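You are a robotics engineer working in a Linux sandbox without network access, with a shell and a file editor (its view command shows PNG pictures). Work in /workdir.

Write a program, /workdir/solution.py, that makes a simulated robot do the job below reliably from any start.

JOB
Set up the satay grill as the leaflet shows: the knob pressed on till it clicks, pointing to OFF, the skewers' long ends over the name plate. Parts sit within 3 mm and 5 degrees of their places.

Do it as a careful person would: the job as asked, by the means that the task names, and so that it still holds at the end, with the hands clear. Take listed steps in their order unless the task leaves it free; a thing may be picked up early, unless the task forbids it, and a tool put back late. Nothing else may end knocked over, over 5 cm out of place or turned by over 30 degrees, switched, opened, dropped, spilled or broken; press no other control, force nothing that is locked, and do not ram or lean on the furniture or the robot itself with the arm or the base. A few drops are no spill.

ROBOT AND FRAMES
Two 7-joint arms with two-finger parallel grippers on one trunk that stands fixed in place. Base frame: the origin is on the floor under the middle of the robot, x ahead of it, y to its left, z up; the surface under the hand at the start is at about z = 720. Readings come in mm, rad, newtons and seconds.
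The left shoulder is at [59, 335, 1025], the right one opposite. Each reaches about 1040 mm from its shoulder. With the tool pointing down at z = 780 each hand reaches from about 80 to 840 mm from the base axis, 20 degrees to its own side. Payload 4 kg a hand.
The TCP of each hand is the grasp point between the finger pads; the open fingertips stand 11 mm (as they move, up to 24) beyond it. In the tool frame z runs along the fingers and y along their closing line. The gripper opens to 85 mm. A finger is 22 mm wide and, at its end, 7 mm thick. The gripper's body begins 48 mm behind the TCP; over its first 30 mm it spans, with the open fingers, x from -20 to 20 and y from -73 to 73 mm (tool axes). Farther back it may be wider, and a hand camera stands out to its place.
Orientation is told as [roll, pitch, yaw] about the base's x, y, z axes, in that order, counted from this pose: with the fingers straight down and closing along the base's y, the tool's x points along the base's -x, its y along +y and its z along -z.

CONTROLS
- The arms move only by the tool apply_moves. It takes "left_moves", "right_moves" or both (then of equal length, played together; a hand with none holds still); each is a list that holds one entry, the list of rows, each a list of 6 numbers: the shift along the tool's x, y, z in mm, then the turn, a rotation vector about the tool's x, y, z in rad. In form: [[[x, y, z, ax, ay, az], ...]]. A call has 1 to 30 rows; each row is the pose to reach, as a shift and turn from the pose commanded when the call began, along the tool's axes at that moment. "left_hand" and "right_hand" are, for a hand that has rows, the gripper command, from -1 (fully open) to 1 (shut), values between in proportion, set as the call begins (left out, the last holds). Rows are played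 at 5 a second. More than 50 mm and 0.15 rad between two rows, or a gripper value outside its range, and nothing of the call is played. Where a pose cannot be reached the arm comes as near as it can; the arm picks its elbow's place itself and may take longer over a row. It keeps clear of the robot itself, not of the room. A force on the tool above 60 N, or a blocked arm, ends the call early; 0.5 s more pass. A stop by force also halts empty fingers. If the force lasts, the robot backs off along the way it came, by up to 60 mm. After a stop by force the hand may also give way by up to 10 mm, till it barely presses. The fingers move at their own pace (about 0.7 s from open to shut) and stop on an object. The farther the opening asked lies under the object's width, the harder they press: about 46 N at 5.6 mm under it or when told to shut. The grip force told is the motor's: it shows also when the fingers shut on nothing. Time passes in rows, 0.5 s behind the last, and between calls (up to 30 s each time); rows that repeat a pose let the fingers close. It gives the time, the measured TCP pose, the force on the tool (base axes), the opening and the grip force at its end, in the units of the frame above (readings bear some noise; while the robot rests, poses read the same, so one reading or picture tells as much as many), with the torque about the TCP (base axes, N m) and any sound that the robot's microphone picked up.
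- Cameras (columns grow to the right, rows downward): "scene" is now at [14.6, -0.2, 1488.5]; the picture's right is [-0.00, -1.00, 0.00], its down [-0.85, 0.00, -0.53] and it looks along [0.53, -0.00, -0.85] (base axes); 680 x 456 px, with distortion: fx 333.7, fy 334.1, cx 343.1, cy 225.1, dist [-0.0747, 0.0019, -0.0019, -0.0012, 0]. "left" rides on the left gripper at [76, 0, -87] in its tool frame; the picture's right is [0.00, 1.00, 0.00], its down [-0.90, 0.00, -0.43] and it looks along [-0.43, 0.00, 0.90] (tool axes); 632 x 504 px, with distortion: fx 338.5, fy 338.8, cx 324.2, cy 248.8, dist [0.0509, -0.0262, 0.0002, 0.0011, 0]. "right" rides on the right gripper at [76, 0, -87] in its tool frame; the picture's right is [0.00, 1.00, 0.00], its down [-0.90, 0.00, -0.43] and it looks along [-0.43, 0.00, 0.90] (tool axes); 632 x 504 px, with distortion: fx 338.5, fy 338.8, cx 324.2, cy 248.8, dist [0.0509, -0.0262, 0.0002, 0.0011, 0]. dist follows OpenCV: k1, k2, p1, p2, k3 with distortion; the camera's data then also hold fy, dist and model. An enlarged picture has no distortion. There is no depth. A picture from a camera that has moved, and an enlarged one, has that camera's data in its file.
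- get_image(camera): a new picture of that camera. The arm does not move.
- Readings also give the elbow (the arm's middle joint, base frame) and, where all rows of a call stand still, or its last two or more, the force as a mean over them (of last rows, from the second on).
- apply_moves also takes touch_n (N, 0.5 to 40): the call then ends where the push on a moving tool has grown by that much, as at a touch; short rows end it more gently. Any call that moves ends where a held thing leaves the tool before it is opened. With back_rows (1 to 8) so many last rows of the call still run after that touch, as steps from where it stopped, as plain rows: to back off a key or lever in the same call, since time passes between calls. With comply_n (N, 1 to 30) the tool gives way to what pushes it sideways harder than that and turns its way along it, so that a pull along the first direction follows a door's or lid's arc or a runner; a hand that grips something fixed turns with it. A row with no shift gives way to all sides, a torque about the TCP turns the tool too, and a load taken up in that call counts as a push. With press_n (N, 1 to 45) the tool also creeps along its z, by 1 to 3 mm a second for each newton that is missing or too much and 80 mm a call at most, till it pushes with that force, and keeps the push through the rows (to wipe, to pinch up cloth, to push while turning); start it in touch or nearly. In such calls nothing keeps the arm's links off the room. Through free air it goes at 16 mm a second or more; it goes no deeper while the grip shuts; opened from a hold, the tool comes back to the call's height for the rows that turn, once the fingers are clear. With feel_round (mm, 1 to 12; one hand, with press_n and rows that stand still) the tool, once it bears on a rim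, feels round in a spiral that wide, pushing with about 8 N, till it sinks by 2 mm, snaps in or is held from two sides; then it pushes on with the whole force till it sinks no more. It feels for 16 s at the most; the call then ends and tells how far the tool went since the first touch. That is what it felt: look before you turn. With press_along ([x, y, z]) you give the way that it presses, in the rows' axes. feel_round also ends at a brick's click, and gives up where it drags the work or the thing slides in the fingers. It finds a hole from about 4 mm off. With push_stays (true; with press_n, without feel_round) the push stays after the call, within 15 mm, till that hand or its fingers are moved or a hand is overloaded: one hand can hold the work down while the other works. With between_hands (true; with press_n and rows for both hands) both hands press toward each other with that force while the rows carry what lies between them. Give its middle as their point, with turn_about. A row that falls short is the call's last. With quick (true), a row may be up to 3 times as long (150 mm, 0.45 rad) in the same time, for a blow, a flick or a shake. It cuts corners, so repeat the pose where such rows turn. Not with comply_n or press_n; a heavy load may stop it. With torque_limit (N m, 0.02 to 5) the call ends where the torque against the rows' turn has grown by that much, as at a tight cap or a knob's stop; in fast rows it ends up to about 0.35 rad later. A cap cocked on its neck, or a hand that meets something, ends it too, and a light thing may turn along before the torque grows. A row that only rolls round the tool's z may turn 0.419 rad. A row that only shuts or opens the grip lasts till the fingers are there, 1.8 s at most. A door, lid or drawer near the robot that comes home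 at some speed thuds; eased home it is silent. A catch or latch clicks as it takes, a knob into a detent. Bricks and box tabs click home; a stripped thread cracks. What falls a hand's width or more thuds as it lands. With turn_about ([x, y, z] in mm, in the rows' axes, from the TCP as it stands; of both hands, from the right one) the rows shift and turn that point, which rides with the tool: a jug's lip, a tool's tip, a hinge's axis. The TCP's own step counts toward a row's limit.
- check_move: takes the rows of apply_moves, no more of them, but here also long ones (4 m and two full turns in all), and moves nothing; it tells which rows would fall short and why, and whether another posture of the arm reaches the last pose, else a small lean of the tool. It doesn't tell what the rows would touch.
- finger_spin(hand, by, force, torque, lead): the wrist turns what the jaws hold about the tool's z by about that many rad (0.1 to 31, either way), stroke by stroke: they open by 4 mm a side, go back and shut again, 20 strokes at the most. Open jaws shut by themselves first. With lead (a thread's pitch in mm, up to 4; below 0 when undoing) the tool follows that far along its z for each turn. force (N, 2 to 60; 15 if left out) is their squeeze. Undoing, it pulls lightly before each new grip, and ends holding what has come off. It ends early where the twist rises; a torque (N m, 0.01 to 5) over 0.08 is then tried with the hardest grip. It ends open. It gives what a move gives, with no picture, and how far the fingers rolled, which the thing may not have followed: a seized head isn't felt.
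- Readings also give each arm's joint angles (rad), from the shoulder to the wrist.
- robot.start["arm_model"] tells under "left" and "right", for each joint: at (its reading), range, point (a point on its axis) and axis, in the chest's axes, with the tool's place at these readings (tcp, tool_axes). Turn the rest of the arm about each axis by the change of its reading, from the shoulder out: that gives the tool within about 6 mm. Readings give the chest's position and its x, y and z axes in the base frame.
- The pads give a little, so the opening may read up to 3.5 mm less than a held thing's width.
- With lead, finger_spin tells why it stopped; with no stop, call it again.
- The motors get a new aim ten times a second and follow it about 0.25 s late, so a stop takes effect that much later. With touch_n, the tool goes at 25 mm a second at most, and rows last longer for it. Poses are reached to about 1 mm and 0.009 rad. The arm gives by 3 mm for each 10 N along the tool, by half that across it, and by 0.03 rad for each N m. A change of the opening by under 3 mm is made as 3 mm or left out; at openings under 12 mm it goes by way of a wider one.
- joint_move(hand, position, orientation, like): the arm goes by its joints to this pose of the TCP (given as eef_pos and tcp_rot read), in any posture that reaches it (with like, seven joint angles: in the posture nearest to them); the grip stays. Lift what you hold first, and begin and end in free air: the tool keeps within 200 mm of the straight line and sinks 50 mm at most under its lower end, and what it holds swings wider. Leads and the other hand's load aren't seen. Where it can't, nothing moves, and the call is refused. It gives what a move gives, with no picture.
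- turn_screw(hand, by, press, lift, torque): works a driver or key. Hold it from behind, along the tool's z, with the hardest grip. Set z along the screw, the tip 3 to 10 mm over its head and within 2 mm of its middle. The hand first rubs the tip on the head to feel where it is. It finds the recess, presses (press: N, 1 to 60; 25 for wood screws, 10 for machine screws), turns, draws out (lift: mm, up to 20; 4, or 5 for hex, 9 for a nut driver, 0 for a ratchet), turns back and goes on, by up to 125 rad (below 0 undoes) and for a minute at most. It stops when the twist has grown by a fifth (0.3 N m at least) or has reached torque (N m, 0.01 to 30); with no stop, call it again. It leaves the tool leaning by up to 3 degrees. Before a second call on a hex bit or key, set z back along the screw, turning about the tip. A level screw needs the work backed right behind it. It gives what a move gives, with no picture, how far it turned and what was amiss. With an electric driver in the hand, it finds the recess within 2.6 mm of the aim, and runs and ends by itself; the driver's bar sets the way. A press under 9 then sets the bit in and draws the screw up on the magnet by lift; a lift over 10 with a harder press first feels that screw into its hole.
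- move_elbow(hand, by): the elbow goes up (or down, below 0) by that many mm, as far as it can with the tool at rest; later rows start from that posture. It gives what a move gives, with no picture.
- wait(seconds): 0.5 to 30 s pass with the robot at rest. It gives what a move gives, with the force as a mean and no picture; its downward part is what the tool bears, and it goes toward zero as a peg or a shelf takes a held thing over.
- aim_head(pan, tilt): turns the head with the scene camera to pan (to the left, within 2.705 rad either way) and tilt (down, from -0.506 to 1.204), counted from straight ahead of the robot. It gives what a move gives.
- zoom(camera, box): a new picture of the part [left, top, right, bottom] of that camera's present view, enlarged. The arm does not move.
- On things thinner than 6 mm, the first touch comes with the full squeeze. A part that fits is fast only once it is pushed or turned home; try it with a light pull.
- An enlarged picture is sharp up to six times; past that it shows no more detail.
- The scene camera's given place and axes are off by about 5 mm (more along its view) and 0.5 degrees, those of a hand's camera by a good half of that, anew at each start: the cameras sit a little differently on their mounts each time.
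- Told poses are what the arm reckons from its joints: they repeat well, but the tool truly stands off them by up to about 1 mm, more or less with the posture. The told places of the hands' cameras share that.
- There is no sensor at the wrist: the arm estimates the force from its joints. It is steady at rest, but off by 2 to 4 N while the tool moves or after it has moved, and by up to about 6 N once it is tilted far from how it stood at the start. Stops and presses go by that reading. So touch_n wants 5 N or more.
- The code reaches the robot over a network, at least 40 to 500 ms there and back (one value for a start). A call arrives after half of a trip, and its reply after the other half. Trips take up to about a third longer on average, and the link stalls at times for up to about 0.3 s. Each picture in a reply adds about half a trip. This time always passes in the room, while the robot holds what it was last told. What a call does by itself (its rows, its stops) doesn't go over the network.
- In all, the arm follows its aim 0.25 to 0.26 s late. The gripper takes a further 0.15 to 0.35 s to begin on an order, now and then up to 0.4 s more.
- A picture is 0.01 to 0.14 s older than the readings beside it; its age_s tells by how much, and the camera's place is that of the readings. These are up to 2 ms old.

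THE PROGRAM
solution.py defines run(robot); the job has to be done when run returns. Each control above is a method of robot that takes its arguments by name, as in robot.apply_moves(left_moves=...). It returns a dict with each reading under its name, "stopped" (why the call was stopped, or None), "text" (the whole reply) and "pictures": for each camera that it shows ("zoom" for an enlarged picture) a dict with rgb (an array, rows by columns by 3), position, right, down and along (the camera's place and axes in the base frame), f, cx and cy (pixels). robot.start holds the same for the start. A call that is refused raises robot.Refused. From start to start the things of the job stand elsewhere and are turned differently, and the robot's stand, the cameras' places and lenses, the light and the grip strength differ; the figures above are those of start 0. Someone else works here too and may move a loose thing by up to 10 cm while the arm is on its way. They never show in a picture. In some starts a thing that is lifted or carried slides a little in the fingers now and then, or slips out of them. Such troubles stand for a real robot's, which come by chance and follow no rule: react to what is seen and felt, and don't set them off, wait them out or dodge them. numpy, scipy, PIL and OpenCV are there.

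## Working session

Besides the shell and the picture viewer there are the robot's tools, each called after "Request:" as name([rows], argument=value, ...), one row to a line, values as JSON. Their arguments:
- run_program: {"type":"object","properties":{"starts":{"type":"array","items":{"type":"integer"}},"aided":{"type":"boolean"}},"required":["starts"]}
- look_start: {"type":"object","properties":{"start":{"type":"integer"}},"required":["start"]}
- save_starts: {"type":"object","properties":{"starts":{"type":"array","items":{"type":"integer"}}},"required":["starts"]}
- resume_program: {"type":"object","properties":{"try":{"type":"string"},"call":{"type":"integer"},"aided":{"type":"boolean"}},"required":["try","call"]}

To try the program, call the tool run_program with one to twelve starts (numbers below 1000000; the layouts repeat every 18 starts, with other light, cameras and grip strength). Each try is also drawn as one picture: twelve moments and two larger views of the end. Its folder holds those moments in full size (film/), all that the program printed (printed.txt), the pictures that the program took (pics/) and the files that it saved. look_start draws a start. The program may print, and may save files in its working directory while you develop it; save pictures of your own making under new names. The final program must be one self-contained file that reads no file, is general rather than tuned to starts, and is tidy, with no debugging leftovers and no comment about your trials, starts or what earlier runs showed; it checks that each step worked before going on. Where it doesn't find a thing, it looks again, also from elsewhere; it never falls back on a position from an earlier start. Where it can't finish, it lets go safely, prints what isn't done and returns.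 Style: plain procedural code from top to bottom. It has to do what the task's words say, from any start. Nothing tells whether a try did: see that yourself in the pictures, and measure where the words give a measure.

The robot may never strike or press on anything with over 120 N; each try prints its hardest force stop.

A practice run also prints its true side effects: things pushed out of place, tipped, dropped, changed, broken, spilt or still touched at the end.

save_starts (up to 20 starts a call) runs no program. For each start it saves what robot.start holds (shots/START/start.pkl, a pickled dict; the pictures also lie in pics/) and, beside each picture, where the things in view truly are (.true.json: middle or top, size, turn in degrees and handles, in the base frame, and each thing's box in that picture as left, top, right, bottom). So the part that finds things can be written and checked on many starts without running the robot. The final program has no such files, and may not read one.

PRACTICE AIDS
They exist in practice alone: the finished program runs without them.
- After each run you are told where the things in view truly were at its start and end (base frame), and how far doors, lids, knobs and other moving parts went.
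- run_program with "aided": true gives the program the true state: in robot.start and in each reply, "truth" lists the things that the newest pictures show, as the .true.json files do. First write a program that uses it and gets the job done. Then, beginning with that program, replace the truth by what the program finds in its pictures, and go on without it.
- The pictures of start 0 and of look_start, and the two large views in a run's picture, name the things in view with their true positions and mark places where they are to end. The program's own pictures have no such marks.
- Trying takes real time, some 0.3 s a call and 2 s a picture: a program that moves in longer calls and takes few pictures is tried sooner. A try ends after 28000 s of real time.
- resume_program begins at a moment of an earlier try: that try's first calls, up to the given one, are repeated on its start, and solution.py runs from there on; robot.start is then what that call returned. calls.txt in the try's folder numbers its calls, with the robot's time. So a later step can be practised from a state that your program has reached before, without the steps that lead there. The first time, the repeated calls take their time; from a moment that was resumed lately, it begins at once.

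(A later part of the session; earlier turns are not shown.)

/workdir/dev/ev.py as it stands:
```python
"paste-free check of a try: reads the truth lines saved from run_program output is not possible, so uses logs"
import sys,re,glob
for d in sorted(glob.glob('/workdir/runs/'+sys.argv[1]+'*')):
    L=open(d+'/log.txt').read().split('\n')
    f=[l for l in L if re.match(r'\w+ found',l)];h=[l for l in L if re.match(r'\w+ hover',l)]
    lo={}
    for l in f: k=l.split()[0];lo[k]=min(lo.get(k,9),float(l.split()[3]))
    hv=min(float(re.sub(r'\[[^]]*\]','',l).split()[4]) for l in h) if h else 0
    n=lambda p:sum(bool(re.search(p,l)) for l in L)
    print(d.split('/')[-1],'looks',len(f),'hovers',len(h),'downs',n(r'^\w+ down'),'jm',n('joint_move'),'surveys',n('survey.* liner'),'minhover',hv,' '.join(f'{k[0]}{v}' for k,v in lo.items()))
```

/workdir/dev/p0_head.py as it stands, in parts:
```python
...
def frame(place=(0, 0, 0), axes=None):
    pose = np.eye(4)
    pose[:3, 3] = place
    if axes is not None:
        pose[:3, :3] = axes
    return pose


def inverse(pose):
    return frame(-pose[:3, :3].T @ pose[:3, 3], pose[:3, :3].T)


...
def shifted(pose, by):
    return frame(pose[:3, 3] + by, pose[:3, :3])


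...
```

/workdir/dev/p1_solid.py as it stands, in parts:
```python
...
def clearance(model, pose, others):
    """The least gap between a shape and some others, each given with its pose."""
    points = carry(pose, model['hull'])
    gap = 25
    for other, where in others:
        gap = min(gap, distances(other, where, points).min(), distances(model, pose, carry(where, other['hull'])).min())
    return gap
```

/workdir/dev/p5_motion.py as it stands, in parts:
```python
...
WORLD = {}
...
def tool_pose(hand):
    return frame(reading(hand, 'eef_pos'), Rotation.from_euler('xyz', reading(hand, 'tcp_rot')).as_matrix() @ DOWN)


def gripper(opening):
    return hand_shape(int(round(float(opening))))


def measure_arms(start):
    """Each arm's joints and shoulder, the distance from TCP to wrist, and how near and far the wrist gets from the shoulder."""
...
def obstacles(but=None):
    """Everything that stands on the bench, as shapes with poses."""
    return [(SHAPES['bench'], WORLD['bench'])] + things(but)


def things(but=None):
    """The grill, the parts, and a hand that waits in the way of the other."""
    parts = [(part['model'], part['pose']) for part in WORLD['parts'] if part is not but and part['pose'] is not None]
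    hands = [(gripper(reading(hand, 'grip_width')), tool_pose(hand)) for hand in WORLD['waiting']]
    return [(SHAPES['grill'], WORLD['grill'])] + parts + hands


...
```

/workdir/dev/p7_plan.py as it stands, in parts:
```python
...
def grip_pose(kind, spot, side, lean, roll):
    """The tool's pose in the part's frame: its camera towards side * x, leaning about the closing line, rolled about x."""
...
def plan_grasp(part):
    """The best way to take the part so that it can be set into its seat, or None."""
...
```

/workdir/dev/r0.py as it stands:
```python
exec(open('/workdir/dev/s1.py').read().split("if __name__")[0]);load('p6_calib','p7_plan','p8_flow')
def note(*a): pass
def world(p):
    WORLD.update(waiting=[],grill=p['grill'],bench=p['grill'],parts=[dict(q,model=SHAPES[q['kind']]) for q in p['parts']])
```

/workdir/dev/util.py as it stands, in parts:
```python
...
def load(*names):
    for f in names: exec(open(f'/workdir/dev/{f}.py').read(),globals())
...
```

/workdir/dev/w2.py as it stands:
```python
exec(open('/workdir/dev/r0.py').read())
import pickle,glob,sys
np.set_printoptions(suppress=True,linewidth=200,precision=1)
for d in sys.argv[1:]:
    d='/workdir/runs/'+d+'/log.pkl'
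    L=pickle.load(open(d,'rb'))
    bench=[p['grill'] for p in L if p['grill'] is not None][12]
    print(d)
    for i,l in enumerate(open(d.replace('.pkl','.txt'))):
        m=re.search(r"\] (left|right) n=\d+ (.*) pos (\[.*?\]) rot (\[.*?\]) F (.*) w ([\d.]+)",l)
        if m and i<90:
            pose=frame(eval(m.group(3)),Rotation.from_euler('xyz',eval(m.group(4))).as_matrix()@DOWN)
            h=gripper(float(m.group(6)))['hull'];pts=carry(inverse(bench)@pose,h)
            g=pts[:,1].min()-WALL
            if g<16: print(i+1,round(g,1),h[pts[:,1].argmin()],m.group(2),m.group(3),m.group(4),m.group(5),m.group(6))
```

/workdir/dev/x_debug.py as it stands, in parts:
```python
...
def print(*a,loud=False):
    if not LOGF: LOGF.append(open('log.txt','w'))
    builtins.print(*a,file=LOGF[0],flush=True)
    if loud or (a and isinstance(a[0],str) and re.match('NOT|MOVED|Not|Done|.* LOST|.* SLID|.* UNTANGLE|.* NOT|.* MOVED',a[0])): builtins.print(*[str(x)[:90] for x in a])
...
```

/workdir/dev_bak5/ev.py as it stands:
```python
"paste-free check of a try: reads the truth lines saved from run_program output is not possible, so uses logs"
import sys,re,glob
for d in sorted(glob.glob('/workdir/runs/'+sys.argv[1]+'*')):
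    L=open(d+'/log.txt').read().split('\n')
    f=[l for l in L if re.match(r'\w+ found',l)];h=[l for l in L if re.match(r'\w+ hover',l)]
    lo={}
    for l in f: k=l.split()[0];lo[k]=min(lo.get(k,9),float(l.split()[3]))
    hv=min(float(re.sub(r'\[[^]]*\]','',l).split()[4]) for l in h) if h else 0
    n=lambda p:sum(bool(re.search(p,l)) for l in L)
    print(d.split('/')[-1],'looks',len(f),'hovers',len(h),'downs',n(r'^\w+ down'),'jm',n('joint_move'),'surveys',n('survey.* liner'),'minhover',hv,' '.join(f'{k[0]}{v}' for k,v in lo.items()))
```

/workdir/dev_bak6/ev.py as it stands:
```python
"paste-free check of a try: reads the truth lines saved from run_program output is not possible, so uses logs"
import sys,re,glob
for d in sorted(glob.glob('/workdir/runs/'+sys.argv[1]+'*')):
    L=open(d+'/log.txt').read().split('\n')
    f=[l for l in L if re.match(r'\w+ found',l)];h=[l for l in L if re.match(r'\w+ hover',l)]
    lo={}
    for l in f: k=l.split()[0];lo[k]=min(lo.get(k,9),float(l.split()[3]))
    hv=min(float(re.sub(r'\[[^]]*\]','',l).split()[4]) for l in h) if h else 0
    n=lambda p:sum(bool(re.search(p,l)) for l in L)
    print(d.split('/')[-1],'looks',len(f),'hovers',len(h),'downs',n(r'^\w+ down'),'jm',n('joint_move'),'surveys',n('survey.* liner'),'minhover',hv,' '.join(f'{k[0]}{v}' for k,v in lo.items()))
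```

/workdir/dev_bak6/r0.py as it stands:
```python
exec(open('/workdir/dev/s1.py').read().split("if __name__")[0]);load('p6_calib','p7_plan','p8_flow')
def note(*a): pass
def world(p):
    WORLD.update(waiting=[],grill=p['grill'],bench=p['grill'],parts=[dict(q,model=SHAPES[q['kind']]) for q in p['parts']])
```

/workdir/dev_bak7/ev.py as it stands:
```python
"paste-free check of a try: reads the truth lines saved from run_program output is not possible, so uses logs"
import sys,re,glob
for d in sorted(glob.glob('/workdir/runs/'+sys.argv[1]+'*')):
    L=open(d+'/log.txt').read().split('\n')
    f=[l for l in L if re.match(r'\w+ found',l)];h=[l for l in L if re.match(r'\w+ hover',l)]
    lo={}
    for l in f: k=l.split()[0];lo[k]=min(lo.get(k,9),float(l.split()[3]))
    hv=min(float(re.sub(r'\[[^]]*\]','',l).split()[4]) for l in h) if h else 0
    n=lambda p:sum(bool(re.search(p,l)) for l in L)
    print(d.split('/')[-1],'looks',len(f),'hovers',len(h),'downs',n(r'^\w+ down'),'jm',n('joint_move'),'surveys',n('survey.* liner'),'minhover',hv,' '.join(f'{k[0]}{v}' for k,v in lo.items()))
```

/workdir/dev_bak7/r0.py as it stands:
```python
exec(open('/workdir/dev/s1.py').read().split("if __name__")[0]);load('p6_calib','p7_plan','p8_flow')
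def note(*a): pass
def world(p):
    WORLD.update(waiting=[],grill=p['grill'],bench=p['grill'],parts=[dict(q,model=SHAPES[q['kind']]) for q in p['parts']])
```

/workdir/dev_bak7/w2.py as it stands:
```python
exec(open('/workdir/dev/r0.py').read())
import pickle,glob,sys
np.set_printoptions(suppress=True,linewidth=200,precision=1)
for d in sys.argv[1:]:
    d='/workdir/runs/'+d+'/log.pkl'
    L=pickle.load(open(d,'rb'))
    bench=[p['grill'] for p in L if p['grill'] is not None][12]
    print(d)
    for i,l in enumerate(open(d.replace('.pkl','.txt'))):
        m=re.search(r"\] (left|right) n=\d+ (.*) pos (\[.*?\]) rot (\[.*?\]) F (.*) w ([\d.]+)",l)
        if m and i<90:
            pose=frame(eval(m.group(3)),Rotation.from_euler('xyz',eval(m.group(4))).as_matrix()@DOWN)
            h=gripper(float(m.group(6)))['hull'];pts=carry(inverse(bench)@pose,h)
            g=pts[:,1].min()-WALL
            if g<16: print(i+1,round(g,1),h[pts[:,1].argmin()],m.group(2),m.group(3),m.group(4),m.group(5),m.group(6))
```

Request:
run_program(starts=[140,158,148,153,155,156])

```text
start 140: the program ran to its end; ended at 917 s after 384 calls; force stops 0; side effects: none; picture: runs/027_start140/film.png
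truly, at the start (base frame, mm): drip liner middle [512.0, -476.0, 743.0], turned 7.0 degrees; burner tube middle [339.0, 30.0, 756.0], turned -90.0 degrees; flame tent middle [375.0, -301.0, 751.0], turned 0.0 degrees; flame tent middle [485.0, -301.0, 751.0], turned 0.0 degrees; flame tent middle [595.0, -301.0, 751.0], turned 0.0 degrees; notched rail middle [426.0, 20.0, 748.0], turned -90.0 degrees; notched rail middle [383.0, 20.0, 748.0], turned -90.0 degrees; satay skewer middle [360.0, 300.0, 748.0], turned 0.0 degrees; satay skewer middle [410.0, 300.0, 748.0], turned 0.0 degrees; satay skewer middle [460.0, 300.0, 748.0], turned 0.0 degrees; satay skewer middle [510.0, 300.0, 748.0], turned 0.0 degrees; satay skewer middle [560.0, 300.0, 748.0], turned 0.0 degrees; satay skewer middle [610.0, 300.0, 748.0], turned 0.0 degrees; grill knob middle [330.0, -173.0, 749.0], turned 159.0 degrees; grill body middle [535.0, -44.0, 784.0], turned -90.0 degrees; leaf platter middle [485.0, 301.0, 737.0], turned -90.0 degrees
truly, at the end (base frame, mm): drip liner middle [535.0, -4.0, 764.0], turned 90.0 degrees; burner tube middle [535.0, -5.0, 782.0], turned -90.0 degrees; flame tent middle [535.0, 79.0, 809.0], turned 90.0 degrees; flame tent middle [535.0, -6.0, 809.0], turned 90.0 degrees; flame tent middle [534.0, -89.0, 809.0], turned 90.0 degrees; notched rail middle [473.0, -5.0, 833.0], turned -90.0 degrees; notched rail middle [597.0, -6.0, 833.0], turned -90.0 degrees; satay skewer middle [516.0, -102.0, 838.0], turned -90.0 degrees; satay skewer middle [516.0, -64.0, 837.0], turned -90.0 degrees; satay skewer middle [515.0, -25.0, 838.0], turned -90.0 degrees; satay skewer middle [514.0, 14.0, 838.0], turned -90.0 degrees; satay skewer middle [516.0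, 51.0, 837.0], turned -90.0 degrees; satay skewer middle [515.0, 89.0, 838.0], turned -90.0 degrees; grill knob middle [475.0, -177.0, 829.0], turned -90.0 degrees; leaf platter middle [485.0, 301.0, 737.0], turned -90.0 degrees; grill body middle [535.0, -44.0, 784.0], turned -90.0 degrees
liner SLID 19 [  0.43  -1.05 -10.17] [-0.02  0.37  0.05]
Done: the grill is set up as the leaflet shows.

start 158: the program ran to its end; ended at 843 s after 349 calls; force stops 0; side effects: none; picture: runs/027_start158/film.png
truly, at the start (base frame, mm): drip liner middle [512.0, -476.0, 743.0], turned 7.0 degrees; burner tube middle [339.0, 30.0, 756.0], turned -90.0 degrees; flame tent middle [375.0, -301.0, 751.0], turned 0.0 degrees; flame tent middle [485.0, -301.0, 751.0], turned 0.0 degrees; flame tent middle [595.0, -301.0, 751.0], turned 0.0 degrees; notched rail middle [426.0, 20.0, 748.0], turned -90.0 degrees; notched rail middle [383.0, 20.0, 748.0], turned -90.0 degrees; satay skewer middle [360.0, 300.0, 748.0], turned 0.0 degrees; satay skewer middle [410.0, 300.0, 748.0], turned 0.0 degrees; satay skewer middle [460.0, 300.0, 748.0], turned 0.0 degrees; satay skewer middle [510.0, 300.0, 748.0], turned 0.0 degrees; satay skewer middle [560.0, 300.0, 748.0], turned 0.0 degrees; satay skewer middle [610.0, 300.0, 748.0], turned 0.0 degrees; grill knob middle [330.0, -173.0, 749.0], turned 159.0 degrees; grill body middle [535.0, -44.0, 784.0], turned -90.0 degrees; leaf platter middle [485.0, 301.0, 737.0], turned -90.0 degrees
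truly, at the end (base frame, mm): drip liner middle [535.0, -5.0, 764.0], turned 90.0 degrees; burner tube middle [535.0, -6.0, 782.0], turned -90.0 degrees; flame tent middle [535.0, 79.0, 809.0], turned 90.0 degrees; flame tent middle [536.0, -6.0, 809.0], turned 90.0 degrees; flame tent middle [535.0, -90.0, 809.0], turned 90.0 degrees; notched rail middle [473.0, -5.0, 833.0], turned -90.0 degrees; notched rail middle [597.0, -5.0, 833.0], turned -90.0 degrees; satay skewer middle [516.0, -100.0, 838.0], turned -90.0 degrees; satay skewer middle [516.0, -62.0, 838.0], turned -90.0 degrees; satay skewer middle [515.0, -24.0, 838.0], turned -90.0 degrees; satay skewer middle [517.0, 15.0, 838.0], turned -90.0 degrees; satay skewer middle [516.0, 52.0, 838.0], turned -90.0 degrees; satay skewer middle [516.0, 90.0, 838.0], turned -90.0 degrees; grill knob middle [475.0, -177.0, 829.0], turned -90.0 degrees; leaf platter middle [485.0, 301.0, 737.0], turned -90.0 degrees; grill body middle [535.0, -44.0, 784.0], turned -90.0 degrees
liner SLID 19 [ -0.3   -0.82 -12.18] [-0.01  0.76 -0.01]
Done: the grill is set up as the leaflet shows.

start 148: the program ran to its end; ended at 946 s after 346 calls; force stops 0; side effects: none; picture: runs/027_start148/film.png
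truly, at the start (base frame, mm): drip liner middle [518.0, -453.0, 744.0], turned -170.0 degrees; burner tube middle [389.0, 30.0, 756.0], turned -90.0 degrees; flame tent middle [425.0, -301.0, 751.0], turned 0.0 degrees; flame tent middle [535.0, -301.0, 751.0], turned 0.0 degrees; flame tent middle [645.0, -301.0, 751.0], turned 0.0 degrees; notched rail middle [476.0, 20.0, 748.0], turned -90.0 degrees; notched rail middle [433.0, 20.0, 748.0], turned -90.0 degrees; satay skewer middle [410.0, 300.0, 748.0], turned 0.0 degrees; satay skewer middle [460.0, 300.0, 748.0], turned 0.0 degrees; satay skewer middle [510.0, 300.0, 748.0], turned 0.0 degrees; satay skewer middle [560.0, 300.0, 748.0], turned 0.0 degrees; satay skewer middle [610.0, 300.0, 748.0], turned 0.0 degrees; satay skewer middle [660.0, 300.0, 748.0], turned 0.0 degrees; grill knob middle [425.0, -207.0, 749.0], turned -4.0 degrees; leaf platter middle [535.0, 301.0, 737.0], turned -90.0 degrees; grill body middle [585.0, -44.0, 784.0], turned -90.0 degrees
truly, at the end (base frame, mm): drip liner middle [584.0, -4.0, 764.0], turned -90.0 degrees; burner tube middle [585.0, -5.0, 782.0], turned -90.0 degrees; flame tent middle [585.0, 79.0, 809.0], turned 90.0 degrees; flame tent middle [585.0, -5.0, 809.0], turned 90.0 degrees; flame tent middle [585.0, -89.0, 809.0], turned 90.0 degrees; notched rail middle [523.0, -5.0, 833.0], turned -90.0 degrees; notched rail middle [647.0, -5.0, 833.0], turned -90.0 degrees; satay skewer middle [565.0, -100.0, 838.0], turned -90.0 degrees; satay skewer middle [565.0, -62.0, 838.0], turned -90.0 degrees; satay skewer middle [566.0, -24.0, 838.0], turned -90.0 degrees; satay skewer middle [565.0, 14.0, 838.0], turned -90.0 degrees; satay skewer middle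 [565.0, 52.0, 838.0], turned -90.0 degrees; satay skewer middle [566.0, 90.0, 838.0], turned -90.0 degrees; grill knob middle [525.0, -177.0, 829.0], turned -90.0 degrees; leaf platter middle [535.0, 301.0, 737.0], turned -90.0 degrees; grill body middle [585.0, -44.0, 784.0], turned -90.0 degrees
tent MOVED at hover #38
NOTE 499.6 heard: thud
knob SLID 60 [-0.31  0.39 -4.97] [-0.    0.14 -0.01]
Done: the grill is set up as the leaflet shows.

start 153: the program ran to its end; ended at 860 s after 330 calls; force stops 0; side effects: none; picture: runs/027_start153/film.png
truly, at the start (base frame, mm): drip liner middle [490.0, -516.0, 744.0], turned -9.0 degrees; burner tube middle [339.0, -20.0, 756.0], turned -90.0 degrees; flame tent middle [348.0, -356.0, 751.0], turned 130.0 degrees; flame tent middle [485.0, -351.0, 751.0], turned 0.0 degrees; flame tent middle [595.0, -351.0, 751.0], turned 0.0 degrees; notched rail middle [426.0, -30.0, 748.0], turned -90.0 degrees; notched rail middle [383.0, -30.0, 748.0], turned -90.0 degrees; satay skewer middle [360.0, 250.0, 748.0], turned 0.0 degrees; satay skewer middle [410.0, 250.0, 748.0], turned 0.0 degrees; satay skewer middle [460.0, 250.0, 748.0], turned 0.0 degrees; satay skewer middle [510.0, 250.0, 748.0], turned 0.0 degrees; satay skewer middle [560.0, 250.0, 748.0], turned 0.0 degrees; satay skewer middle [610.0, 250.0, 748.0], turned 0.0 degrees; grill knob middle [332.0, -194.0, 749.0], turned 26.0 degrees; grill body middle [535.0, -94.0, 784.0], turned -90.0 degrees; leaf platter middle [485.0, 251.0, 737.0], turned -90.0 degrees
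truly, at the end (base frame, mm): drip liner middle [535.0, -55.0, 764.0], turned 90.0 degrees; burner tube middle [534.0, -56.0, 782.0], turned -90.0 degrees; flame tent middle [535.0, 29.0, 809.0], turned -90.0 degrees; flame tent middle [535.0, -56.0, 809.0], turned 90.0 degrees; flame tent middle [535.0, -139.0, 809.0], turned 90.0 degrees; notched rail middle [473.0, -55.0, 833.0], turned -90.0 degrees; notched rail middle [597.0, -56.0, 833.0], turned -90.0 degrees; satay skewer middle [515.0, -151.0, 838.0], turned -90.0 degrees; satay skewer middle [514.0, -112.0, 838.0], turned -90.0 degrees; satay skewer middle [515.0, -75.0, 838.0], turned -90.0 degrees; satay skewer middle [515.0, -37.0, 838.0], turned -90.0 degrees; satay skewer middle [515.0, 1.0, 838.0], turned -90.0 degrees; satay skewer middle [514.0, 40.0, 838.0], turned -90.0 degrees; grill knob middle [475.0, -227.0, 829.0], turned -90.0 degrees; leaf platter middle [485.0, 251.0, 737.0], turned -90.0 degrees; grill body middle [535.0, -94.0, 784.0], turned -90.0 degrees
liner SLID 18 [-0.1   0.6  -3.12] [-0.01 -0.25 -0.06]
Done: the grill is set up as the leaflet shows.

start 155: the program ran to its end; ended at 812 s after 334 calls; force stops 0; side effects: none; picture: runs/027_start155/film.png
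truly, at the start (base frame, mm): drip liner middle [487.0, -447.0, 744.0], turned 170.0 degrees; burner tube middle [389.0, 30.0, 756.0], turned -90.0 degrees; flame tent middle [425.0, -301.0, 751.0], turned 0.0 degrees; flame tent middle [535.0, -301.0, 751.0], turned 0.0 degrees; flame tent middle [645.0, -301.0, 751.0], turned 0.0 degrees; notched rail middle [476.0, 20.0, 748.0], turned -90.0 degrees; notched rail middle [433.0, 20.0, 748.0], turned -90.0 degrees; satay skewer middle [410.0, 300.0, 748.0], turned 0.0 degrees; satay skewer middle [460.0, 300.0, 748.0], turned 0.0 degrees; satay skewer middle [510.0, 300.0, 748.0], turned 0.0 degrees; satay skewer middle [560.0, 300.0, 748.0], turned 0.0 degrees; satay skewer middle [610.0, 300.0, 748.0], turned 0.0 degrees; satay skewer middle [660.0, 300.0, 748.0], turned 0.0 degrees; grill knob middle [373.0, -213.0, 749.0], turned 102.0 degrees; grill body middle [585.0, -44.0, 784.0], turned -90.0 degrees; grill board middle [535.0, -30.0, 739.0], turned -90.0 degrees
truly, at the end (base frame, mm): drip liner middle [585.0, -6.0, 764.0], turned -90.0 degrees; burner tube middle [585.0, -6.0, 782.0], turned -90.0 degrees; flame tent middle [585.0, 78.0, 809.0], turned 90.0 degrees; flame tent middle [584.0, -5.0, 809.0], turned 90.0 degrees; flame tent middle [585.0, -89.0, 809.0], turned 90.0 degrees; notched rail middle [522.0, -5.0, 833.0], turned -90.0 degrees; notched rail middle [647.0, -6.0, 833.0], turned -90.0 degrees; satay skewer middle [565.0, -101.0, 838.0], turned -90.0 degrees; satay skewer middle [565.0, -63.0, 838.0], turned -90.0 degrees; satay skewer middle [565.0, -25.0, 838.0], turned -90.0 degrees; satay skewer middle [565.0, 13.0, 838.0], turned -90.0 degrees; satay skewer middle [566.0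, 52.0, 838.0], turned -89.0 degrees; satay skewer middle [565.0, 90.0, 838.0], turned -90.0 degrees; grill knob middle [525.0, -177.0, 829.0], turned -90.0 degrees; leaf platter middle [535.0, 301.0, 737.0], turned -90.0 degrees; grill body middle [585.0, -44.0, 784.0], turned -90.0 degrees
Done: the grill is set up as the leaflet shows.

start 156: the program ran to its end; ended at 881 s after 361 calls; force stops 0; side effects: none; picture: runs/027_start156/film.png
truly, at the start (base frame, mm): drip liner middle [554.0, -445.0, 744.0], turned -157.0 degrees; burner tube middle [439.0, 30.0, 756.0], turned -90.0 degrees; flame tent middle [475.0, -301.0, 751.0], turned 0.0 degrees; flame tent middle [585.0, -301.0, 751.0], turned 0.0 degrees; flame tent middle [718.0, -297.0, 751.0], turned -175.0 degrees; notched rail middle [526.0, 20.0, 748.0], turned -90.0 degrees; notched rail middle [483.0, 20.0, 748.0], turned -90.0 degrees; satay skewer middle [460.0, 300.0, 748.0], turned 0.0 degrees; satay skewer middle [510.0, 300.0, 748.0], turned 0.0 degrees; satay skewer middle [560.0, 300.0, 748.0], turned 0.0 degrees; satay skewer middle [610.0, 300.0, 748.0], turned 0.0 degrees; satay skewer middle [660.0, 300.0, 748.0], turned 0.0 degrees; satay skewer middle [710.0, 300.0, 748.0], turned 0.0 degrees; grill knob middle [493.0, -166.0, 749.0], turned 104.0 degrees; grill body middle [635.0, -44.0, 784.0], turned -90.0 degrees; leaf platter middle [585.0, 301.0, 737.0], turned -90.0 degrees
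truly, at the end (base frame, mm): drip liner middle [634.0, -4.0, 764.0], turned -90.0 degrees; burner tube middle [635.0, -6.0, 782.0], turned -90.0 degrees; flame tent middle [635.0, 79.0, 809.0], turned -90.0 degrees; flame tent middle [636.0, -5.0, 809.0], turned 90.0 degrees; flame tent middle [635.0, -89.0, 809.0], turned -90.0 degrees; notched rail middle [574.0, -5.0, 833.0], turned -90.0 degrees; notched rail middle [696.0, -5.0, 833.0], turned -90.0 degrees; satay skewer middle [616.0, -99.0, 838.0], turned -90.0 degrees; satay skewer middle [616.0, -62.0, 837.0], turned -90.0 degrees; satay skewer middle [616.0, -24.0, 838.0], turned -90.0 degrees; satay skewer middle [616.0, 15.0, 837.0], turned -90.0 degrees; satay skewer middle [616.0, 53.0, 837.0], turned -90.0 degrees; satay skewer middle [617.0, 91.0, 837.0], turned -90.0 degrees; grill knob middle [575.0, -177.0, 829.0], turned -90.0 degrees; leaf platter middle [585.0, 301.0, 737.0], turned -90.0 degrees; grill body middle [635.0, -44.0, 784.0], turned -90.0 degrees
Done: the grill is set up as the leaflet shows.
```

```bash
cd /workdir; export OMP_NUM_THREADS=1 OPENBLAS_NUM_THREADS=1; python3 dev/ev.py 027; python3 dev/w2.py 027_start140 027_start158 | cut -c1-150; F='s/elb.*q \[[^]]*\]//; s/.press_along.: [^]]*]//; s/(right hand)//'; grep -c CRAMPED runs/027_*/log.txt; grep -h -A3 "heard: snap" runs/027_start14[08]/log.txt | sed "$F" | cut -c1-150;  grep -B8 -A12 "^NOTE" runs/027_start148/log.txt | sed "$F" | cut -c1-220
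```

```text
027_start140 looks 33 hovers 17 downs 16 jm 2 surveys 1 minhover 0.62 l0.67 b0.62 t0.48 r0.5 k0.57 s0.52
027_start148 looks 32 hovers 16 downs 14 jm 2 surveys 1 minhover 0.01 l0.81 b0.56 t0.55 r0.49 k0.54 s0.58
027_start153 looks 28 hovers 14 downs 14 jm 9 surveys 1 minhover 0.96 l0.81 b0.52 t0.47 r0.48 k0.47 s0.49
027_start155 looks 29 hovers 15 downs 14 jm 2 surveys 1 minhover 0.91 l0.81 b0.53 t0.49 r0.47 k0.51 s0.59
027_start156 looks 29 hovers 15 downs 14 jm 7 surveys 1 minhover 0.93 l0.8 b0.43 t0.53 r0.41 k0.43 s0.52
027_start158 looks 30 hovers 15 downs 14 jm 0 surveys 1 minhover 0.95 l0.59 b0.49 t0.46 r0.42 k0.47 s0.55
/workdir/runs/027_start140/log.pkl
50 14.2 [-13.   75.1 -40.7] {'right_hand': -1.0} [564.1, -437.7, 843.1] [0.136, -0.312, -3.066] [0.9, 0.9, 0.8] 85.0
52 14.1 [  90.   48. -195.] {'right_hand': -1.0} [564.7, -416.3, 843.2] [0.15, -0.309, 2.608] [-0.1, -1.3, 0.8] 85.0
56 13.7 [  90.   48. -195.] {'right_hand': 0.46} [564.8, -416.3, 843.4] [0.148, -0.309, 2.608] [-0.3, -1.3, 0.8] 23.8
57 2.3 [-13.   65.3 -65.5] {'right_hand': 0.46} [551.0, -463.0, 810.9] [0.134, -0.309, -3.065] [0.1, 0.1, 0.1] 23.8
59 -0.5 [-13.   65.3 -65.5] {'touch_n': 12} [546.1, -465.8, 794.0] [0.134, -0.309, -3.065] [0.6, -0.5, 1.8] 23.8
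60 -4.8 [-13.   65.3 -65.5] {'touch_n': 9} [538.9, -470.1, 771.8] [0.134, -0.309, -3.066] [1.4, 0.1, 1.2] 23.8
61 -3.2 [-13.   63.3 -62. ] {'right_hand': 1.0} [539.1, -469.8, 773.6] [0.133, -0.309, -3.065] [-0.7, 0.0, 4.5] 12.5
62 -3.6 [-13.   63.3 -62. ] {'touch_n': 12} [539.5, -470.3, 813.7] [0.134, -0.307, -3.067] [0.7, -0.9, -0.8] 12.5
/workdir/runs/027_start158/log.pkl
50 14.1 [-13.   75.1 -40.7] {'right_hand': -1.0} [542.4, -440.5, 851.2] [0.178, -0.135, -3.046] [0.1, 1.5, 1.6] 85.1
52 15.6 [  90.   48. -195.] {'right_hand': -1.0} [564.1, -413.3, 841.3] [0.136, -0.32, 2.614] [0.3, -0.3, 2.2] 85.1
56 15.5 [  90.   48. -195.] {'right_hand': 0.46} [564.1, -413.4, 841.4] [0.136, -0.32, 2.614] [0.3, -0.5, 2.0] 23.2
57 4.0 [-13.   65.2 -65.2] {'right_hand': 0.46} [531.4, -464.0, 811.6] [0.152, -0.307, -3.067] [1.5, 1.0, 0.7] 23.2
59 -0.2 [-13.   65.2 -65.2] {'touch_n': 12} [525.1, -468.2, 793.8] [0.152, -0.307, -3.067] [1.0, 2.3, 0.1] 23.2
60 -4.1 [-13.   65.2 -65.2] {'touch_n': 9} [518.6, -472.1, 771.5] [0.152, -0.307, -3.067] [-2.0, 0.9, 0.8] 23.2
61 -3.1 [-13.   63.5 -62.3] {'right_hand': 1.0} [518.9, -472.2, 773.6] [0.152, -0.307, -3.065] [-2.3, 1.1, 4.7] 12.8
62 -3.1 [-13.   63.3 -62. ] {'touch_n': 12} [518.3, -472.3, 813.4] [0.152, -0.307, -3.067] [0.6, 0.7, 0.2] 12.5
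runs/027_start140/log.txt:1
runs/027_start148/log.txt:1
runs/027_start153/log.txt:1
runs/027_start155/log.txt:1
runs/027_start156/log.txt:1
runs/027_start158/log.txt:1
   [569.3] right n=10 {'press_n': 32, } pos [475.5, -176.8, 855.2] rot [-0.002, -0.002, 3.138] F [-7.9, -3.3, 30.8] w 12.1 44.5  ['heard: snap']
   [571.7] right n=5 {'right_hand': 0.51} pos [476.5, -176.9, 855.1] rot [-0.002, -0.002, 3.138] F [1.0, -0.5, 0.3] w 20.7 0.1  
   [572.9] right n=3 {} pos [475.3, -176.8, 880.7] rot [-0.004, -0.011, 3.138] F [0.7, -1.5, -0.2] w 20.7 0.1  
   [574.5] right n=5 {'right_hand': -1.0} pos [472.3, -176.4, 896.1] rot [0.003, -0.002, 3.138] F [1.0, 1.5, 0.4] w 85.0 0.0  
--
   [637.1] right n=10 {'press_n': 20, } pos [524.7, -176.2, 858.5] rot [0.0, 0.005, 3.138] F [-7.0, -0.2, 21.1] w 11.9 27.0  ['heard: snap']
   [639.7] right n=5 {'right_hand': 0.51} pos [524.7, -176.2, 858.5] rot [0.0, 0.005, 3.138] F [-0.9, 0.6, 0.4] w 20.9 0.1  
   [641.0] right n=3 {} pos [524.7, -177.1, 890.3] rot [0.0, 0.005, 3.138] F [1.3, 0.2, 0.0] w 20.9 0.0  
   [642.8] right n=5 {'right_hand': -1.0} pos [521.9, -176.8, 895.8] rot [0.0, -0.003, 3.138] F [0.9, 0.6, -2.3] w 85.0 0.0  
   [486.7] right n=6 {'right_hand': 0.6} pos [459.3, 21.0, 803.4] rot [0.279, 0.0, -1.569] F [-2.0, 5.7, -0.9] w 16.6 0.0  
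rail hover #51 [-0.09 -0.17 -0.19] [ 0.02  0.01 -0.06] 0.58 1.1 
   [489.2] right n=6 {'touch_n': 12} pos [464.2, 21.1, 786.0] rot [0.279, 0.0, -1.569] F [-0.5, 6.4, -1.9] w 16.6 0.0  
   [491.7] right n=9 {'touch_n': 9} pos [471.5, 21.4, 763.0] rot [0.279, 0.0, -1.569] F [0.8, 4.0, -0.7] w 16.6 0.2  
   [493.9] right n=5 {'right_hand': 1.0} pos [471.5, 21.6, 763.8] rot [0.279, 0.0, -1.567] F [0.7, 5.0, 1.3] w 10.1 26.7  
   [496.8] right n=11 {'touch_n': 12} pos [471.5, 21.0, 805.5] rot [0.279, 0.0, -1.569] F [-1.0, 2.9, -2.1] w 10.1 27.3  
rail held #52 [ 0.08 -0.15  0.32] [ 0.   -0.02 -0.2 ] [0.81 0.77 0.77] 
   [499.6] right n=15 {} pos [471.8, 20.1, 886.1] rot [0.279, 0.0, -1.569] F [1.1, 3.2, -0.6] w 0.0 21.7  ['heard: thud', 'stopped in row 6 : the held thing left the tool; the commanded pose is now the measured one']
NOTE 499.6 heard: thud
   [502.1] right n=5 {'right_hand': 0.55} pos [472.0, 20.1, 886.1] rot [0.279, 0.0, -1.567] F [1.3, 3.8, -0.6] w 18.7 0.0  
   [504.9] right n=10 {'touch_n': 15} pos [460.2, 19.9, 926.5] rot [0.279, 0.0, -1.567] F [0.9, 2.8, 0.2] w 18.7 0.1  
   [530.5] right n=6 {'right_hand': -1.0} pos [442.5, 42.7, 863.1] rot [0.277, 0.0, -1.569] F [0.9, 3.4, 0.0] w 85.3 0.0  
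rail found #53 0.49 [-1.54  4.43 -1.43] [-16.     0.06   0.56] 
== rail located #53 [-24.97 -38.75 -85.15] [-0.01  0.02  0.52] cpu 173.9
rail plan #53 (np.float64(107.6), '[479.    20.92 762.87] [ 12.6  -12.47 -88.9 ]', 17)
   [563.7] right n=5 {'right_hand': 0.6} pos [442.6, 42.7, 863.3] rot [0.277, 0.0, -1.569] F [0.8, 3.2, -0.1] w 16.9 0.0  
   [565.6] right n=6 {'right_hand': 0.6} pos [467.0, 20.8, 803.5] rot [0.278, 0.0, -1.558] F [-0.5, 2.0, -1.5] w 16.9 0.1  
rail hover #54 [0.16 0.25 0.09] [-0.   -0.02  0.01] 0.54 1.09 
   [568.2] right n=6 {'touch_n': 12} pos [472.9, 21.1, 786.2] rot [0.278, 0.0, -1.558] F [-0.8, 1.5, -1.2] w 16.9 0.1  
   [570.7] right n=9 {'touch_n': 9} pos [479.0, 21.0, 764.3] rot [0.285, 0.002, -1.56] F [-2.7, -0.3, 1.8] w 16.9 0.1  
   [572.8] right n=5 {'right_hand': 1.0} pos [479.2, 21.2, 764.5] rot [0.275, 0.002, -1.56] F [0.2, 0.6, 2.5] w 10.1 27.0  
```

```bash
cd /workdir; F='s/elb.*q \[[^]]*\]//; s/.press_along.: [^]]*]//; s/(right hand)//'; awk '/liner found #16/,/burner found/' runs/027_start140/log.txt | grep -v joint_move | sed "$F" | cut -c1-190 | head -70
```

```text
liner found #16 0.67 [0.62 0.08 0.09] [0.71 0.36 0.28] 
   [124.3] right n=9 {'right_hand': -1.0} pos [564.7, -416.3, 843.2] rot [0.15, -0.309, 2.608] F [-0.1, -1.3, 0.8] w 85.0 0.0  
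liner found #17 0.68 [-0.16 -0.34  0.11] [-0.8  -0.07 -0.03] 
== liner located #17 [468.46 -22.04 -19.7 ] [-12.09  13.72 -81.78] cpu 63.4
liner plan #17 (np.float64(46.6), '[ 538.93 -469.72  771.36] [ -26.32  -12.68 -171.92]', 23)
   [140.0] right n=5 {'right_hand': 0.46} pos [564.8, -416.3, 843.4] rot [0.148, -0.309, 2.608] F [-0.3, -1.3, 0.8] w 23.8 0.1  
   [142.4] right n=9 {'right_hand': 0.46} pos [551.0, -463.0, 810.9] rot [0.134, -0.309, -3.065] F [0.1, 0.1, 0.1] w 23.8 0.1  
liner hover #18 [-0.04  0.44  0.28] [0.13 0.05 0.04] 0.69 1.02 
   [144.4] right n=6 {'touch_n': 12} pos [546.1, -465.8, 794.0] rot [0.134, -0.309, -3.065] F [0.6, -0.5, 1.8] w 23.8 0.0  
   [146.8] right n=9 {'touch_n': 9} pos [538.9, -470.1, 771.8] rot [0.134, -0.309, -3.066] F [1.4, 0.1, 1.2] w 23.8 0.1  
   [148.8] right n=5 {'right_hand': 1.0} pos [539.1, -469.8, 773.6] rot [0.133, -0.309, -3.065] F [-0.7, 0.0, 4.5] w 12.5 45.3  
   [151.5] right n=11 {'touch_n': 12} pos [539.5, -470.3, 813.7] rot [0.134, -0.307, -3.067] F [0.7, -0.9, -0.8] w 12.5 45.2  
liner SLID 19 [  0.43  -1.05 -10.17] [-0.02  0.37  0.05]
liner held #19 [  0.43  -1.05 -10.17] [-0.02  0.37  0.05] [0.23 0.42 0.42] 
   [155.4] right n=9 {} pos [541.0, -410.2, 819.1] rot [0.004, -0.352, -3.018] F [0.7, -0.9, -0.7] w 12.5 45.0  
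   [158.8] right n=19 {'touch_n': 9} pos [541.4, -410.0, 773.6] rot [0.004, -0.352, -3.018] F [-0.1, -0.1, 2.4] w 12.1 44.9  ["stopped in row 14 : the force on the tool changed by as much as
   [161.0] right n=5 {'right_hand': 0.51} pos [541.3, -410.0, 773.6] rot [0.003, -0.355, -3.018] F [0.4, 0.1, 0.3] w 20.7 0.1  
   [163.7] right n=10 {'touch_n': 15} pos [555.9, -408.6, 812.8] rot [0.003, -0.355, -3.018] F [-0.2, 0.6, -1.5] w 20.7 0.1  
   [165.9] right n=7 {'right_hand': -1.0} pos [530.7, -410.6, 852.2] rot [0.002, 0.002, -3.014] F [1.2, 0.8, 1.0] w 85.0 0.0  
liner found #20 0.87 [-0.64  0.88  3.83] [ -0.4    0.33 179.72] 
== liner located #20 [409.27 -20.85 -19.58] [-0.03  0.05 97.07] cpu 77.4
liner plan #20 (np.float64(2.9), '[ 513.32 -413.51  766.17] [  -0.08    0.02 -173.07]', 23)
   [170.4] right n=5 {'right_hand': 0.46} pos [530.8, -410.6, 852.0] rot [0.002, 0.002, -3.014] F [1.3, 0.8, 1.0] w 22.6 0.0  
   [174.4] right n=4 {'right_hand': 0.46} pos [513.6, -414.2, 808.2] rot [0.002, 0.0, -3.023] F [0.6, 0.1, 0.4] w 22.6 0.0  
liner hover #21 [-0.05 -0.16  0.06] [0.   0.11 0.02] 0.83 0.96 
   [176.4] right n=6 {'touch_n': 12} pos [513.4, -414.3, 790.3] rot [0.002, 0.0, -3.023] F [1.1, -0.6, 1.3] w 22.6 0.0  
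   [177.6] right n=3 {'touch_n': 12} pos [513.5, -413.2, 790.1] rot [0.002, 0.0, -3.023] F [0.8, -1.1, 0.2] w 22.6 0.0  
   [180.0] right n=9 {'touch_n': 9} pos [513.5, -413.4, 766.3] rot [0.0, 0.0, -3.023] F [-1.0, 0.6, 0.5] w 22.6 0.1  
   [182.1] right n=5 {'right_hand': 1.0} pos [513.4, -413.6, 765.9] rot [0.0, -0.005, -3.018] F [-0.8, -0.5, 0.2] w 12.1 45.1  
   [184.9] right n=11 {'touch_n': 12} pos [513.8, -413.0, 808.2] rot [0.0, -0.005, -3.018] F [-0.7, 1.3, -1.2] w 12.1 45.2  
liner held #22 [-0.2  -0.12  0.71] [-0.   -0.19 -0.11] [0.75 0.72 0.72] 
   [191.8] right n=26 {} pos [534.4, -3.1, 863.2] rot [-0.003, -0.002, -1.571] F [0.5, 1.2, -0.6] w 12.1 44.7  
liner held #23 [0.15 0.13 0.21] [-0.    0.02  0.01] [0.79 0.76 0.76] 
liner grill #23 [ 0.05 -0.28  0.28] [ 0.01 -0.    0.03] [  0.56 995.53]
   [195.7] right n=14 {'touch_n': 12} pos [533.9, -3.8, 805.3] rot [-0.002, -0.002, -1.571] F [-1.2, 1.7, 0.0] w 12.1 44.8  
   [196.9] right n=3 {'touch_n': 12} pos [535.2, -3.8, 805.1] rot [-0.003, -0.002, -1.571] F [-0.5, 0.1, -0.1] w 12.1 44.9  
   [199.2] right n=9 {'touch_n': 9} pos [535.7, -3.7, 785.8] rot [-0.002, -0.002, -1.571] F [-0.2, 1.7, 3.3] w 12.1 44.7  
liner down #23 [ 0.59 -0.41  0.62] [ 0.11 -0.04 -0.  ]
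   [201.2] right n=5 {'right_hand': 0.51} pos [535.7, -3.7, 784.9] rot [-0.002, -0.002, -1.571] F [0.3, 0.2, 2.2] w 20.7 0.0  
   [203.8] right n=10 {'touch_n': 15} pos [535.1, -3.8, 826.3] rot [-0.002, -0.003, -1.571] F [0.0, 0.6, -0.4] w 21.1 0.0  
 CRAMPED #23 right
   [205.7] right n=6 {} pos [535.6, 14.8, 876.3] rot [-0.002, -0.002, -1.571] F [-0.4, -0.7, 0.3] w 21.1 0.0  
   [208.1] right n=5 {'right_hand': -1.0} pos [535.6, 14.7, 876.0] rot [-0.002, -0.002, -1.571] F [-0.5, -0.7, 0.2] w 85.0 0.0  
liner found #24 0.79 [ 0.35 -0.43 -0.24] [-0.01  0.05  0.01] 
== liner located #24 [ 0.07 -0.48  0.05] [-0.01  0.05  0.05] cpu 81.3
liner grill #24 [-0.06 -0.61  0.15] [ 0.01 -0.   -0.02] [   0.68 3630.51]
   [216.1] right n=27 {'right_hand': -1.0} pos [339.1, 7.5, 877.5] rot [0.002, -0.003, 1.576] F [1.0, 0.8, 1.9] w 85.0 0.1  
burner found #25 0.68 [ 0.2  -0.49 -0.07] [ 0.01  0.03 -0.34] 
```

```bash
cd /workdir; for d in runs/026_start1{02,22,30,29} runs/027_*; do echo $d $(grep -E "^[a-z]+ plan" $d/log.txt | sed -E "s/^([a-z])[a-z]* plan #[0-9]+ \(np.float64\(([0-9.]+)\).*/\1\2/; s/^([a-z])[a-z]* plan #[0-9]+ None/\1None/" | tr '\n' ' '); done; grep -E "rail (plan|found|hover|held|down)|rail located|NOT|SLID" runs/027_start148/log.txt | cut -c1-130
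```

```text
runs/026_start102 l3.8 b10.0 t10.0 t2.5 t8.0 r12.6 r68.2 k35.3 k1.5 s9.3 s9.0 s8.9 s8.8 s8.6 s8.6
runs/026_start122 l79.7 b12.8 t2.2 t2.4 t2.6 r6.4 r6.4 r69.6 k9.2 s11.0 s9.4 s9.4 s9.1 s9.0 s8.7
runs/026_start130 l8.4 b10.7 t2.3 t2.5 t2.7 r6.6 r75.6 k5.5 s9.4 s9.3 s9.1 s9.2 s9.3 s9.1
runs/026_start129 l2.7 b10.7 t2.3 t2.5 t5.6 r6.7 r65.0 k28.8 k1.7 s9.2 s8.9 s8.7 s8.6 s8.4 s8.2
runs/027_start140 l46.6 l2.9 b12.9 t2.2 t2.4 t2.6 r6.5 r72.1 k9.0 s10.5 s3.8 s8.9 s3.6 s8.8 s8.5 s8.3 s8.1
runs/027_start148 l3.3 b10.7 t2.3 t2.5 t2.7 t2.7 r6.9 r73.6 r107.6 k6.0 s9.0 s8.8 s8.7 s8.6 s8.4 s8.2
runs/027_start153 l9.1 b10.6 t5.9 t2.5 t2.8 r6.6 r70.0 k5.3 s10.0 s9.8 s9.5 s9.3 s9.2 s8.9
runs/027_start155 l2.6 b10.7 t2.3 t2.5 t2.7 r6.4 r65.6 k28.7 k1.5 s9.6 s9.4 s9.2 s9.1 s9.1 s8.8
runs/027_start156 l3.8 b10.0 t10.0 t2.5 t8.0 r12.6 r67.5 k35.7 k1.5 s9.1 s8.8 s8.7 s8.7 s8.4 s8.3
runs/027_start158 l39.1 l3.0 b12.8 t2.2 t2.4 t2.6 r6.1 r61.3 k8.8 s10.7 s9.3 s9.2 s9.0 s8.8 s8.5
rail found #45 0.59 [ 0.27 -0.16  0.01] [ 0.03 -0.05 -0.23] 
== rail located #45 [ -24.73 -214.31  -84.98] [-0.    0.01 -0.04] cpu 87.8
rail plan #45 (np.float64(6.9), '[432.6   20.76 763.77] [  0.01   0.01 -90.09]', 21)
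rail hover #46 [ 0.09  0.06 -0.06] [0.01 0.02 0.01] 0.65 1.1 
rail held #47 [ 0.42 -0.04 -0.38] [-0.   -0.04 -0.21] [0.8  0.76 0.76] 
rail held #48 [-0.14  0.45  0.13] [-0.    0.06  0.05] [0.73 0.7  0.69] 
rail down #48 [-0.26  0.41  0.49] [-0.01  0.01 -0.01]
rail found #49 0.56 [-0.24 -0.2   0.25] [-0.01 -0.02  0.01] 
== rail located #49 [ 0.18 -0.09 -0.12] [-0.   -0.01  0.01] cpu 92.5
rail found #50 0.52 [ 0.23  0.4  -0.02] [ 0.09 -0.06 -0.27] 
== rail located #50 [-24.71 -46.44 -85.03] [ 0.08 -0.01  0.02] cpu 118.9
rail plan #50 (np.float64(73.6), '[471.26  20.72 762.99] [ 12.61 -12.64 -89.39]', 17)
rail hover #51 [-0.09 -0.17 -0.19] [ 0.02  0.01 -0.06] 0.58 1.1 
rail held #52 [ 0.08 -0.15  0.32] [ 0.   -0.02 -0.2 ] [0.81 0.77 0.77] 
NOTE 499.6 heard: thud
rail found #53 0.49 [-1.54  4.43 -1.43] [-16.     0.06   0.56] 
== rail located #53 [-24.97 -38.75 -85.15] [-0.01  0.02  0.52] cpu 173.9
rail plan #53 (np.float64(107.6), '[479.    20.92 762.87] [ 12.6  -12.47 -88.9 ]', 17)
rail hover #54 [0.16 0.25 0.09] [-0.   -0.02  0.01] 0.54 1.09 
rail held #55 [ 0.39 -0.38  0.97] [ 0.01 -0.21 -0.18] [0.8  0.77 0.77] 
rail held #56 [0.39 0.25 0.52] [0.02 0.05 0.02] [0.72 0.69 0.69] 
rail down #56 [-0.05  0.67  0.76] [-0.07 -0.03  0.16]
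rail found #57 0.56 [-0.28  0.06  0.34] [-0.03 -0.01  0.18] 
== rail located #57 [-0.11  0.02 -0.24] [-0.03 -0.02  0.13] cpu 208.0
knob SLID 60 [-0.31  0.39 -4.97] [-0.    0.14 -0.01]
```

```bash
cd /workdir; export OMP_NUM_THREADS=1 OPENBLAS_NUM_THREADS=1; grep -n "def grill_shape" -A22 dev/p2_shapes.py | cut -c1-200; cat > dev/w5.py <<'E'
exec(open('/workdir/dev/r0.py').read())
import pickle,glob,sys
np.set_printoptions(suppress=True,linewidth=200,precision=1)
start=pickle.load(open('/workdir/shots/4/start.pkl','rb'))
L=pickle.load(open('/workdir/runs/027_start148/log.pkl','rb'))
p=L[51];world(p);WORLD.update(arms=measure_arms(start),readings=p['st']);WORLD['aims']={h:tool_pose(h) for h in('left','right')}
part=WORLD['parts'][6];base=part['pose'].copy();print((inverse(WORLD['grill'])@base)[:3,3])
for dx in(0,8,14,20,28):
    part['pose']=shifted(base,(dx,0,0));print('dx',dx)
    for roll in(16,24,32,40):
      for sgn in (1,-1):
        t=part['pose']@grip_pose('rail',0,1,0,sgn*roll)
        if t[0,2]<0: continue
        print('   ',roll,'bench',round(clearance(gripper(17),t,obstacles(part)[:1]),1),'things',[round(clearance(gripper(17),t@frame((0,0,-b)),things(part)),1) for b in(0,12,42)])
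    pl=plan_grasp(part);print('  plan',pl and round(pl['cost'],1))
E
python3 dev/w5.py
```

```text
15:def grill_shape():
16-    solids = [rounded_block((-104.5, 104.5), (-210.8, -133.5), (13.5, 80), 4.4, paint='red'),
17-              mark(rectangle((-99.5, 10), (-205.9, -138.3)), 80.1, paint='black'),
18-              mark([(-23.2, -176.6), (-11.2, -172.2), (-23.2, -167.8)], 80.2),
19-              round_solid('z', (-60, -172.2), [(80, 3), (90, 3), (92, 2)], 12),
20-              round_solid('z', (0, -115), [(36, 4), (45, 4), (48, 2.5)], 12),
21-              block((-55, 55), (-130, 130), (12, 20))]
22-    solids += [mark(rectangle((x, x + 3.9), (-195.9, -148.2)), 80.1) for x in 22.1 + 14.05 * np.arange(6)]
23-    for s in (-1, 1):
24-        solids += [block((-55, 55), (s * 130, s * 133), (12, 85)),
25-                   block((s * 55, s * 58), (-133, 133), (12, 82.5)),
26-                   block((s * 55, s * 69), (-133, 133), (82.5, 85), paint='steel'),
27-                   block((s * 43, s * 55), (-130, 130), (55.3, 58)),
28-                   prism([(s * 130, 20), (s * 100, 20), (s * 100, 28.5), (s * 104.2, 36), (s * 130, 36)], 'x', -20, 20),
29-                   block((s * 40.5, s * 46), (-100, 100), (20, 28), traced=False),
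30-                   block((s * 9, s * 14), (110, 122), (36, 55), traced=False)]
31-        solids += [prism([(y - 3, 58), (y + 3, 58), (y + 3, 62), (y, 68), (y - 3, 62)], 'x', s * 44, s * 55)
32-                   for y in (-126, -42, 42, 126)]
33-        solids += [round_solid('z', (s * 62, y), [(85, 2.5), (96, 2.5), (98, 1.5)], 12) for y in (-124.1, 124.1)]
34-    return shape(solids, 3)
35-
36-
37-def bench_shape():
[-108.4   24.7   -0. ]
dx 0
    16 bench 0.0 things [np.float64(5.7), np.float64(10.5), np.float64(23.2)]
    24 bench -1.7 things [np.float64(16.0), np.float64(21.6), 25]
    32 bench -3.2 things [25, 25, 25]
    40 bench -4.4 things [np.float64(25.0), 25, 25]
  plan 73.6
dx 8
    16 bench 0.0 things [np.float64(-1.2), np.float64(4.0), np.float64(16.5)]
    24 bench -1.7 things [np.float64(8.7), np.float64(14.3), 25]
    32 bench -3.2 things [np.float64(19.5), 25, 25]
    40 bench -4.4 things [np.float64(19.8), 25, 25]
  plan 111.0
dx 14
    16 bench 0.0 things [np.float64(-7.0), np.float64(-0.8), np.float64(13.6)]
    24 bench -1.7 things [np.float64(3.4), np.float64(9.0), np.float64(22.5)]
    32 bench -3.2 things [np.float64(13.6), np.float64(19.9), 25]
    40 bench -4.4 things [np.float64(16.0), np.float64(23.8), 25]
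  plan 136.9
dx 20
    16 bench 0.0 things [np.float64(-11.4), np.float64(-6.7), np.float64(11.3)]
    24 bench -1.7 things [np.float64(-2.3), np.float64(3.6), np.float64(17.8)]
    32 bench -3.2 things [np.float64(7.7), np.float64(13.9), 25]
    40 bench -4.4 things [np.float64(12.1), np.float64(19.9), 25]
  plan None
dx 28
    16 bench 0.0 things [np.float64(-11.4), np.float64(-11.4), np.float64(7.5)]
    24 bench -1.7 things [np.float64(-10.3), np.float64(-4.2), np.float64(13.0)]
    32 bench -3.2 things [np.float64(-0.1), np.float64(5.9), np.float64(20.8)]
    40 bench -4.4 things [np.float64(7.0), np.float64(14.7), 25]
  plan None
```

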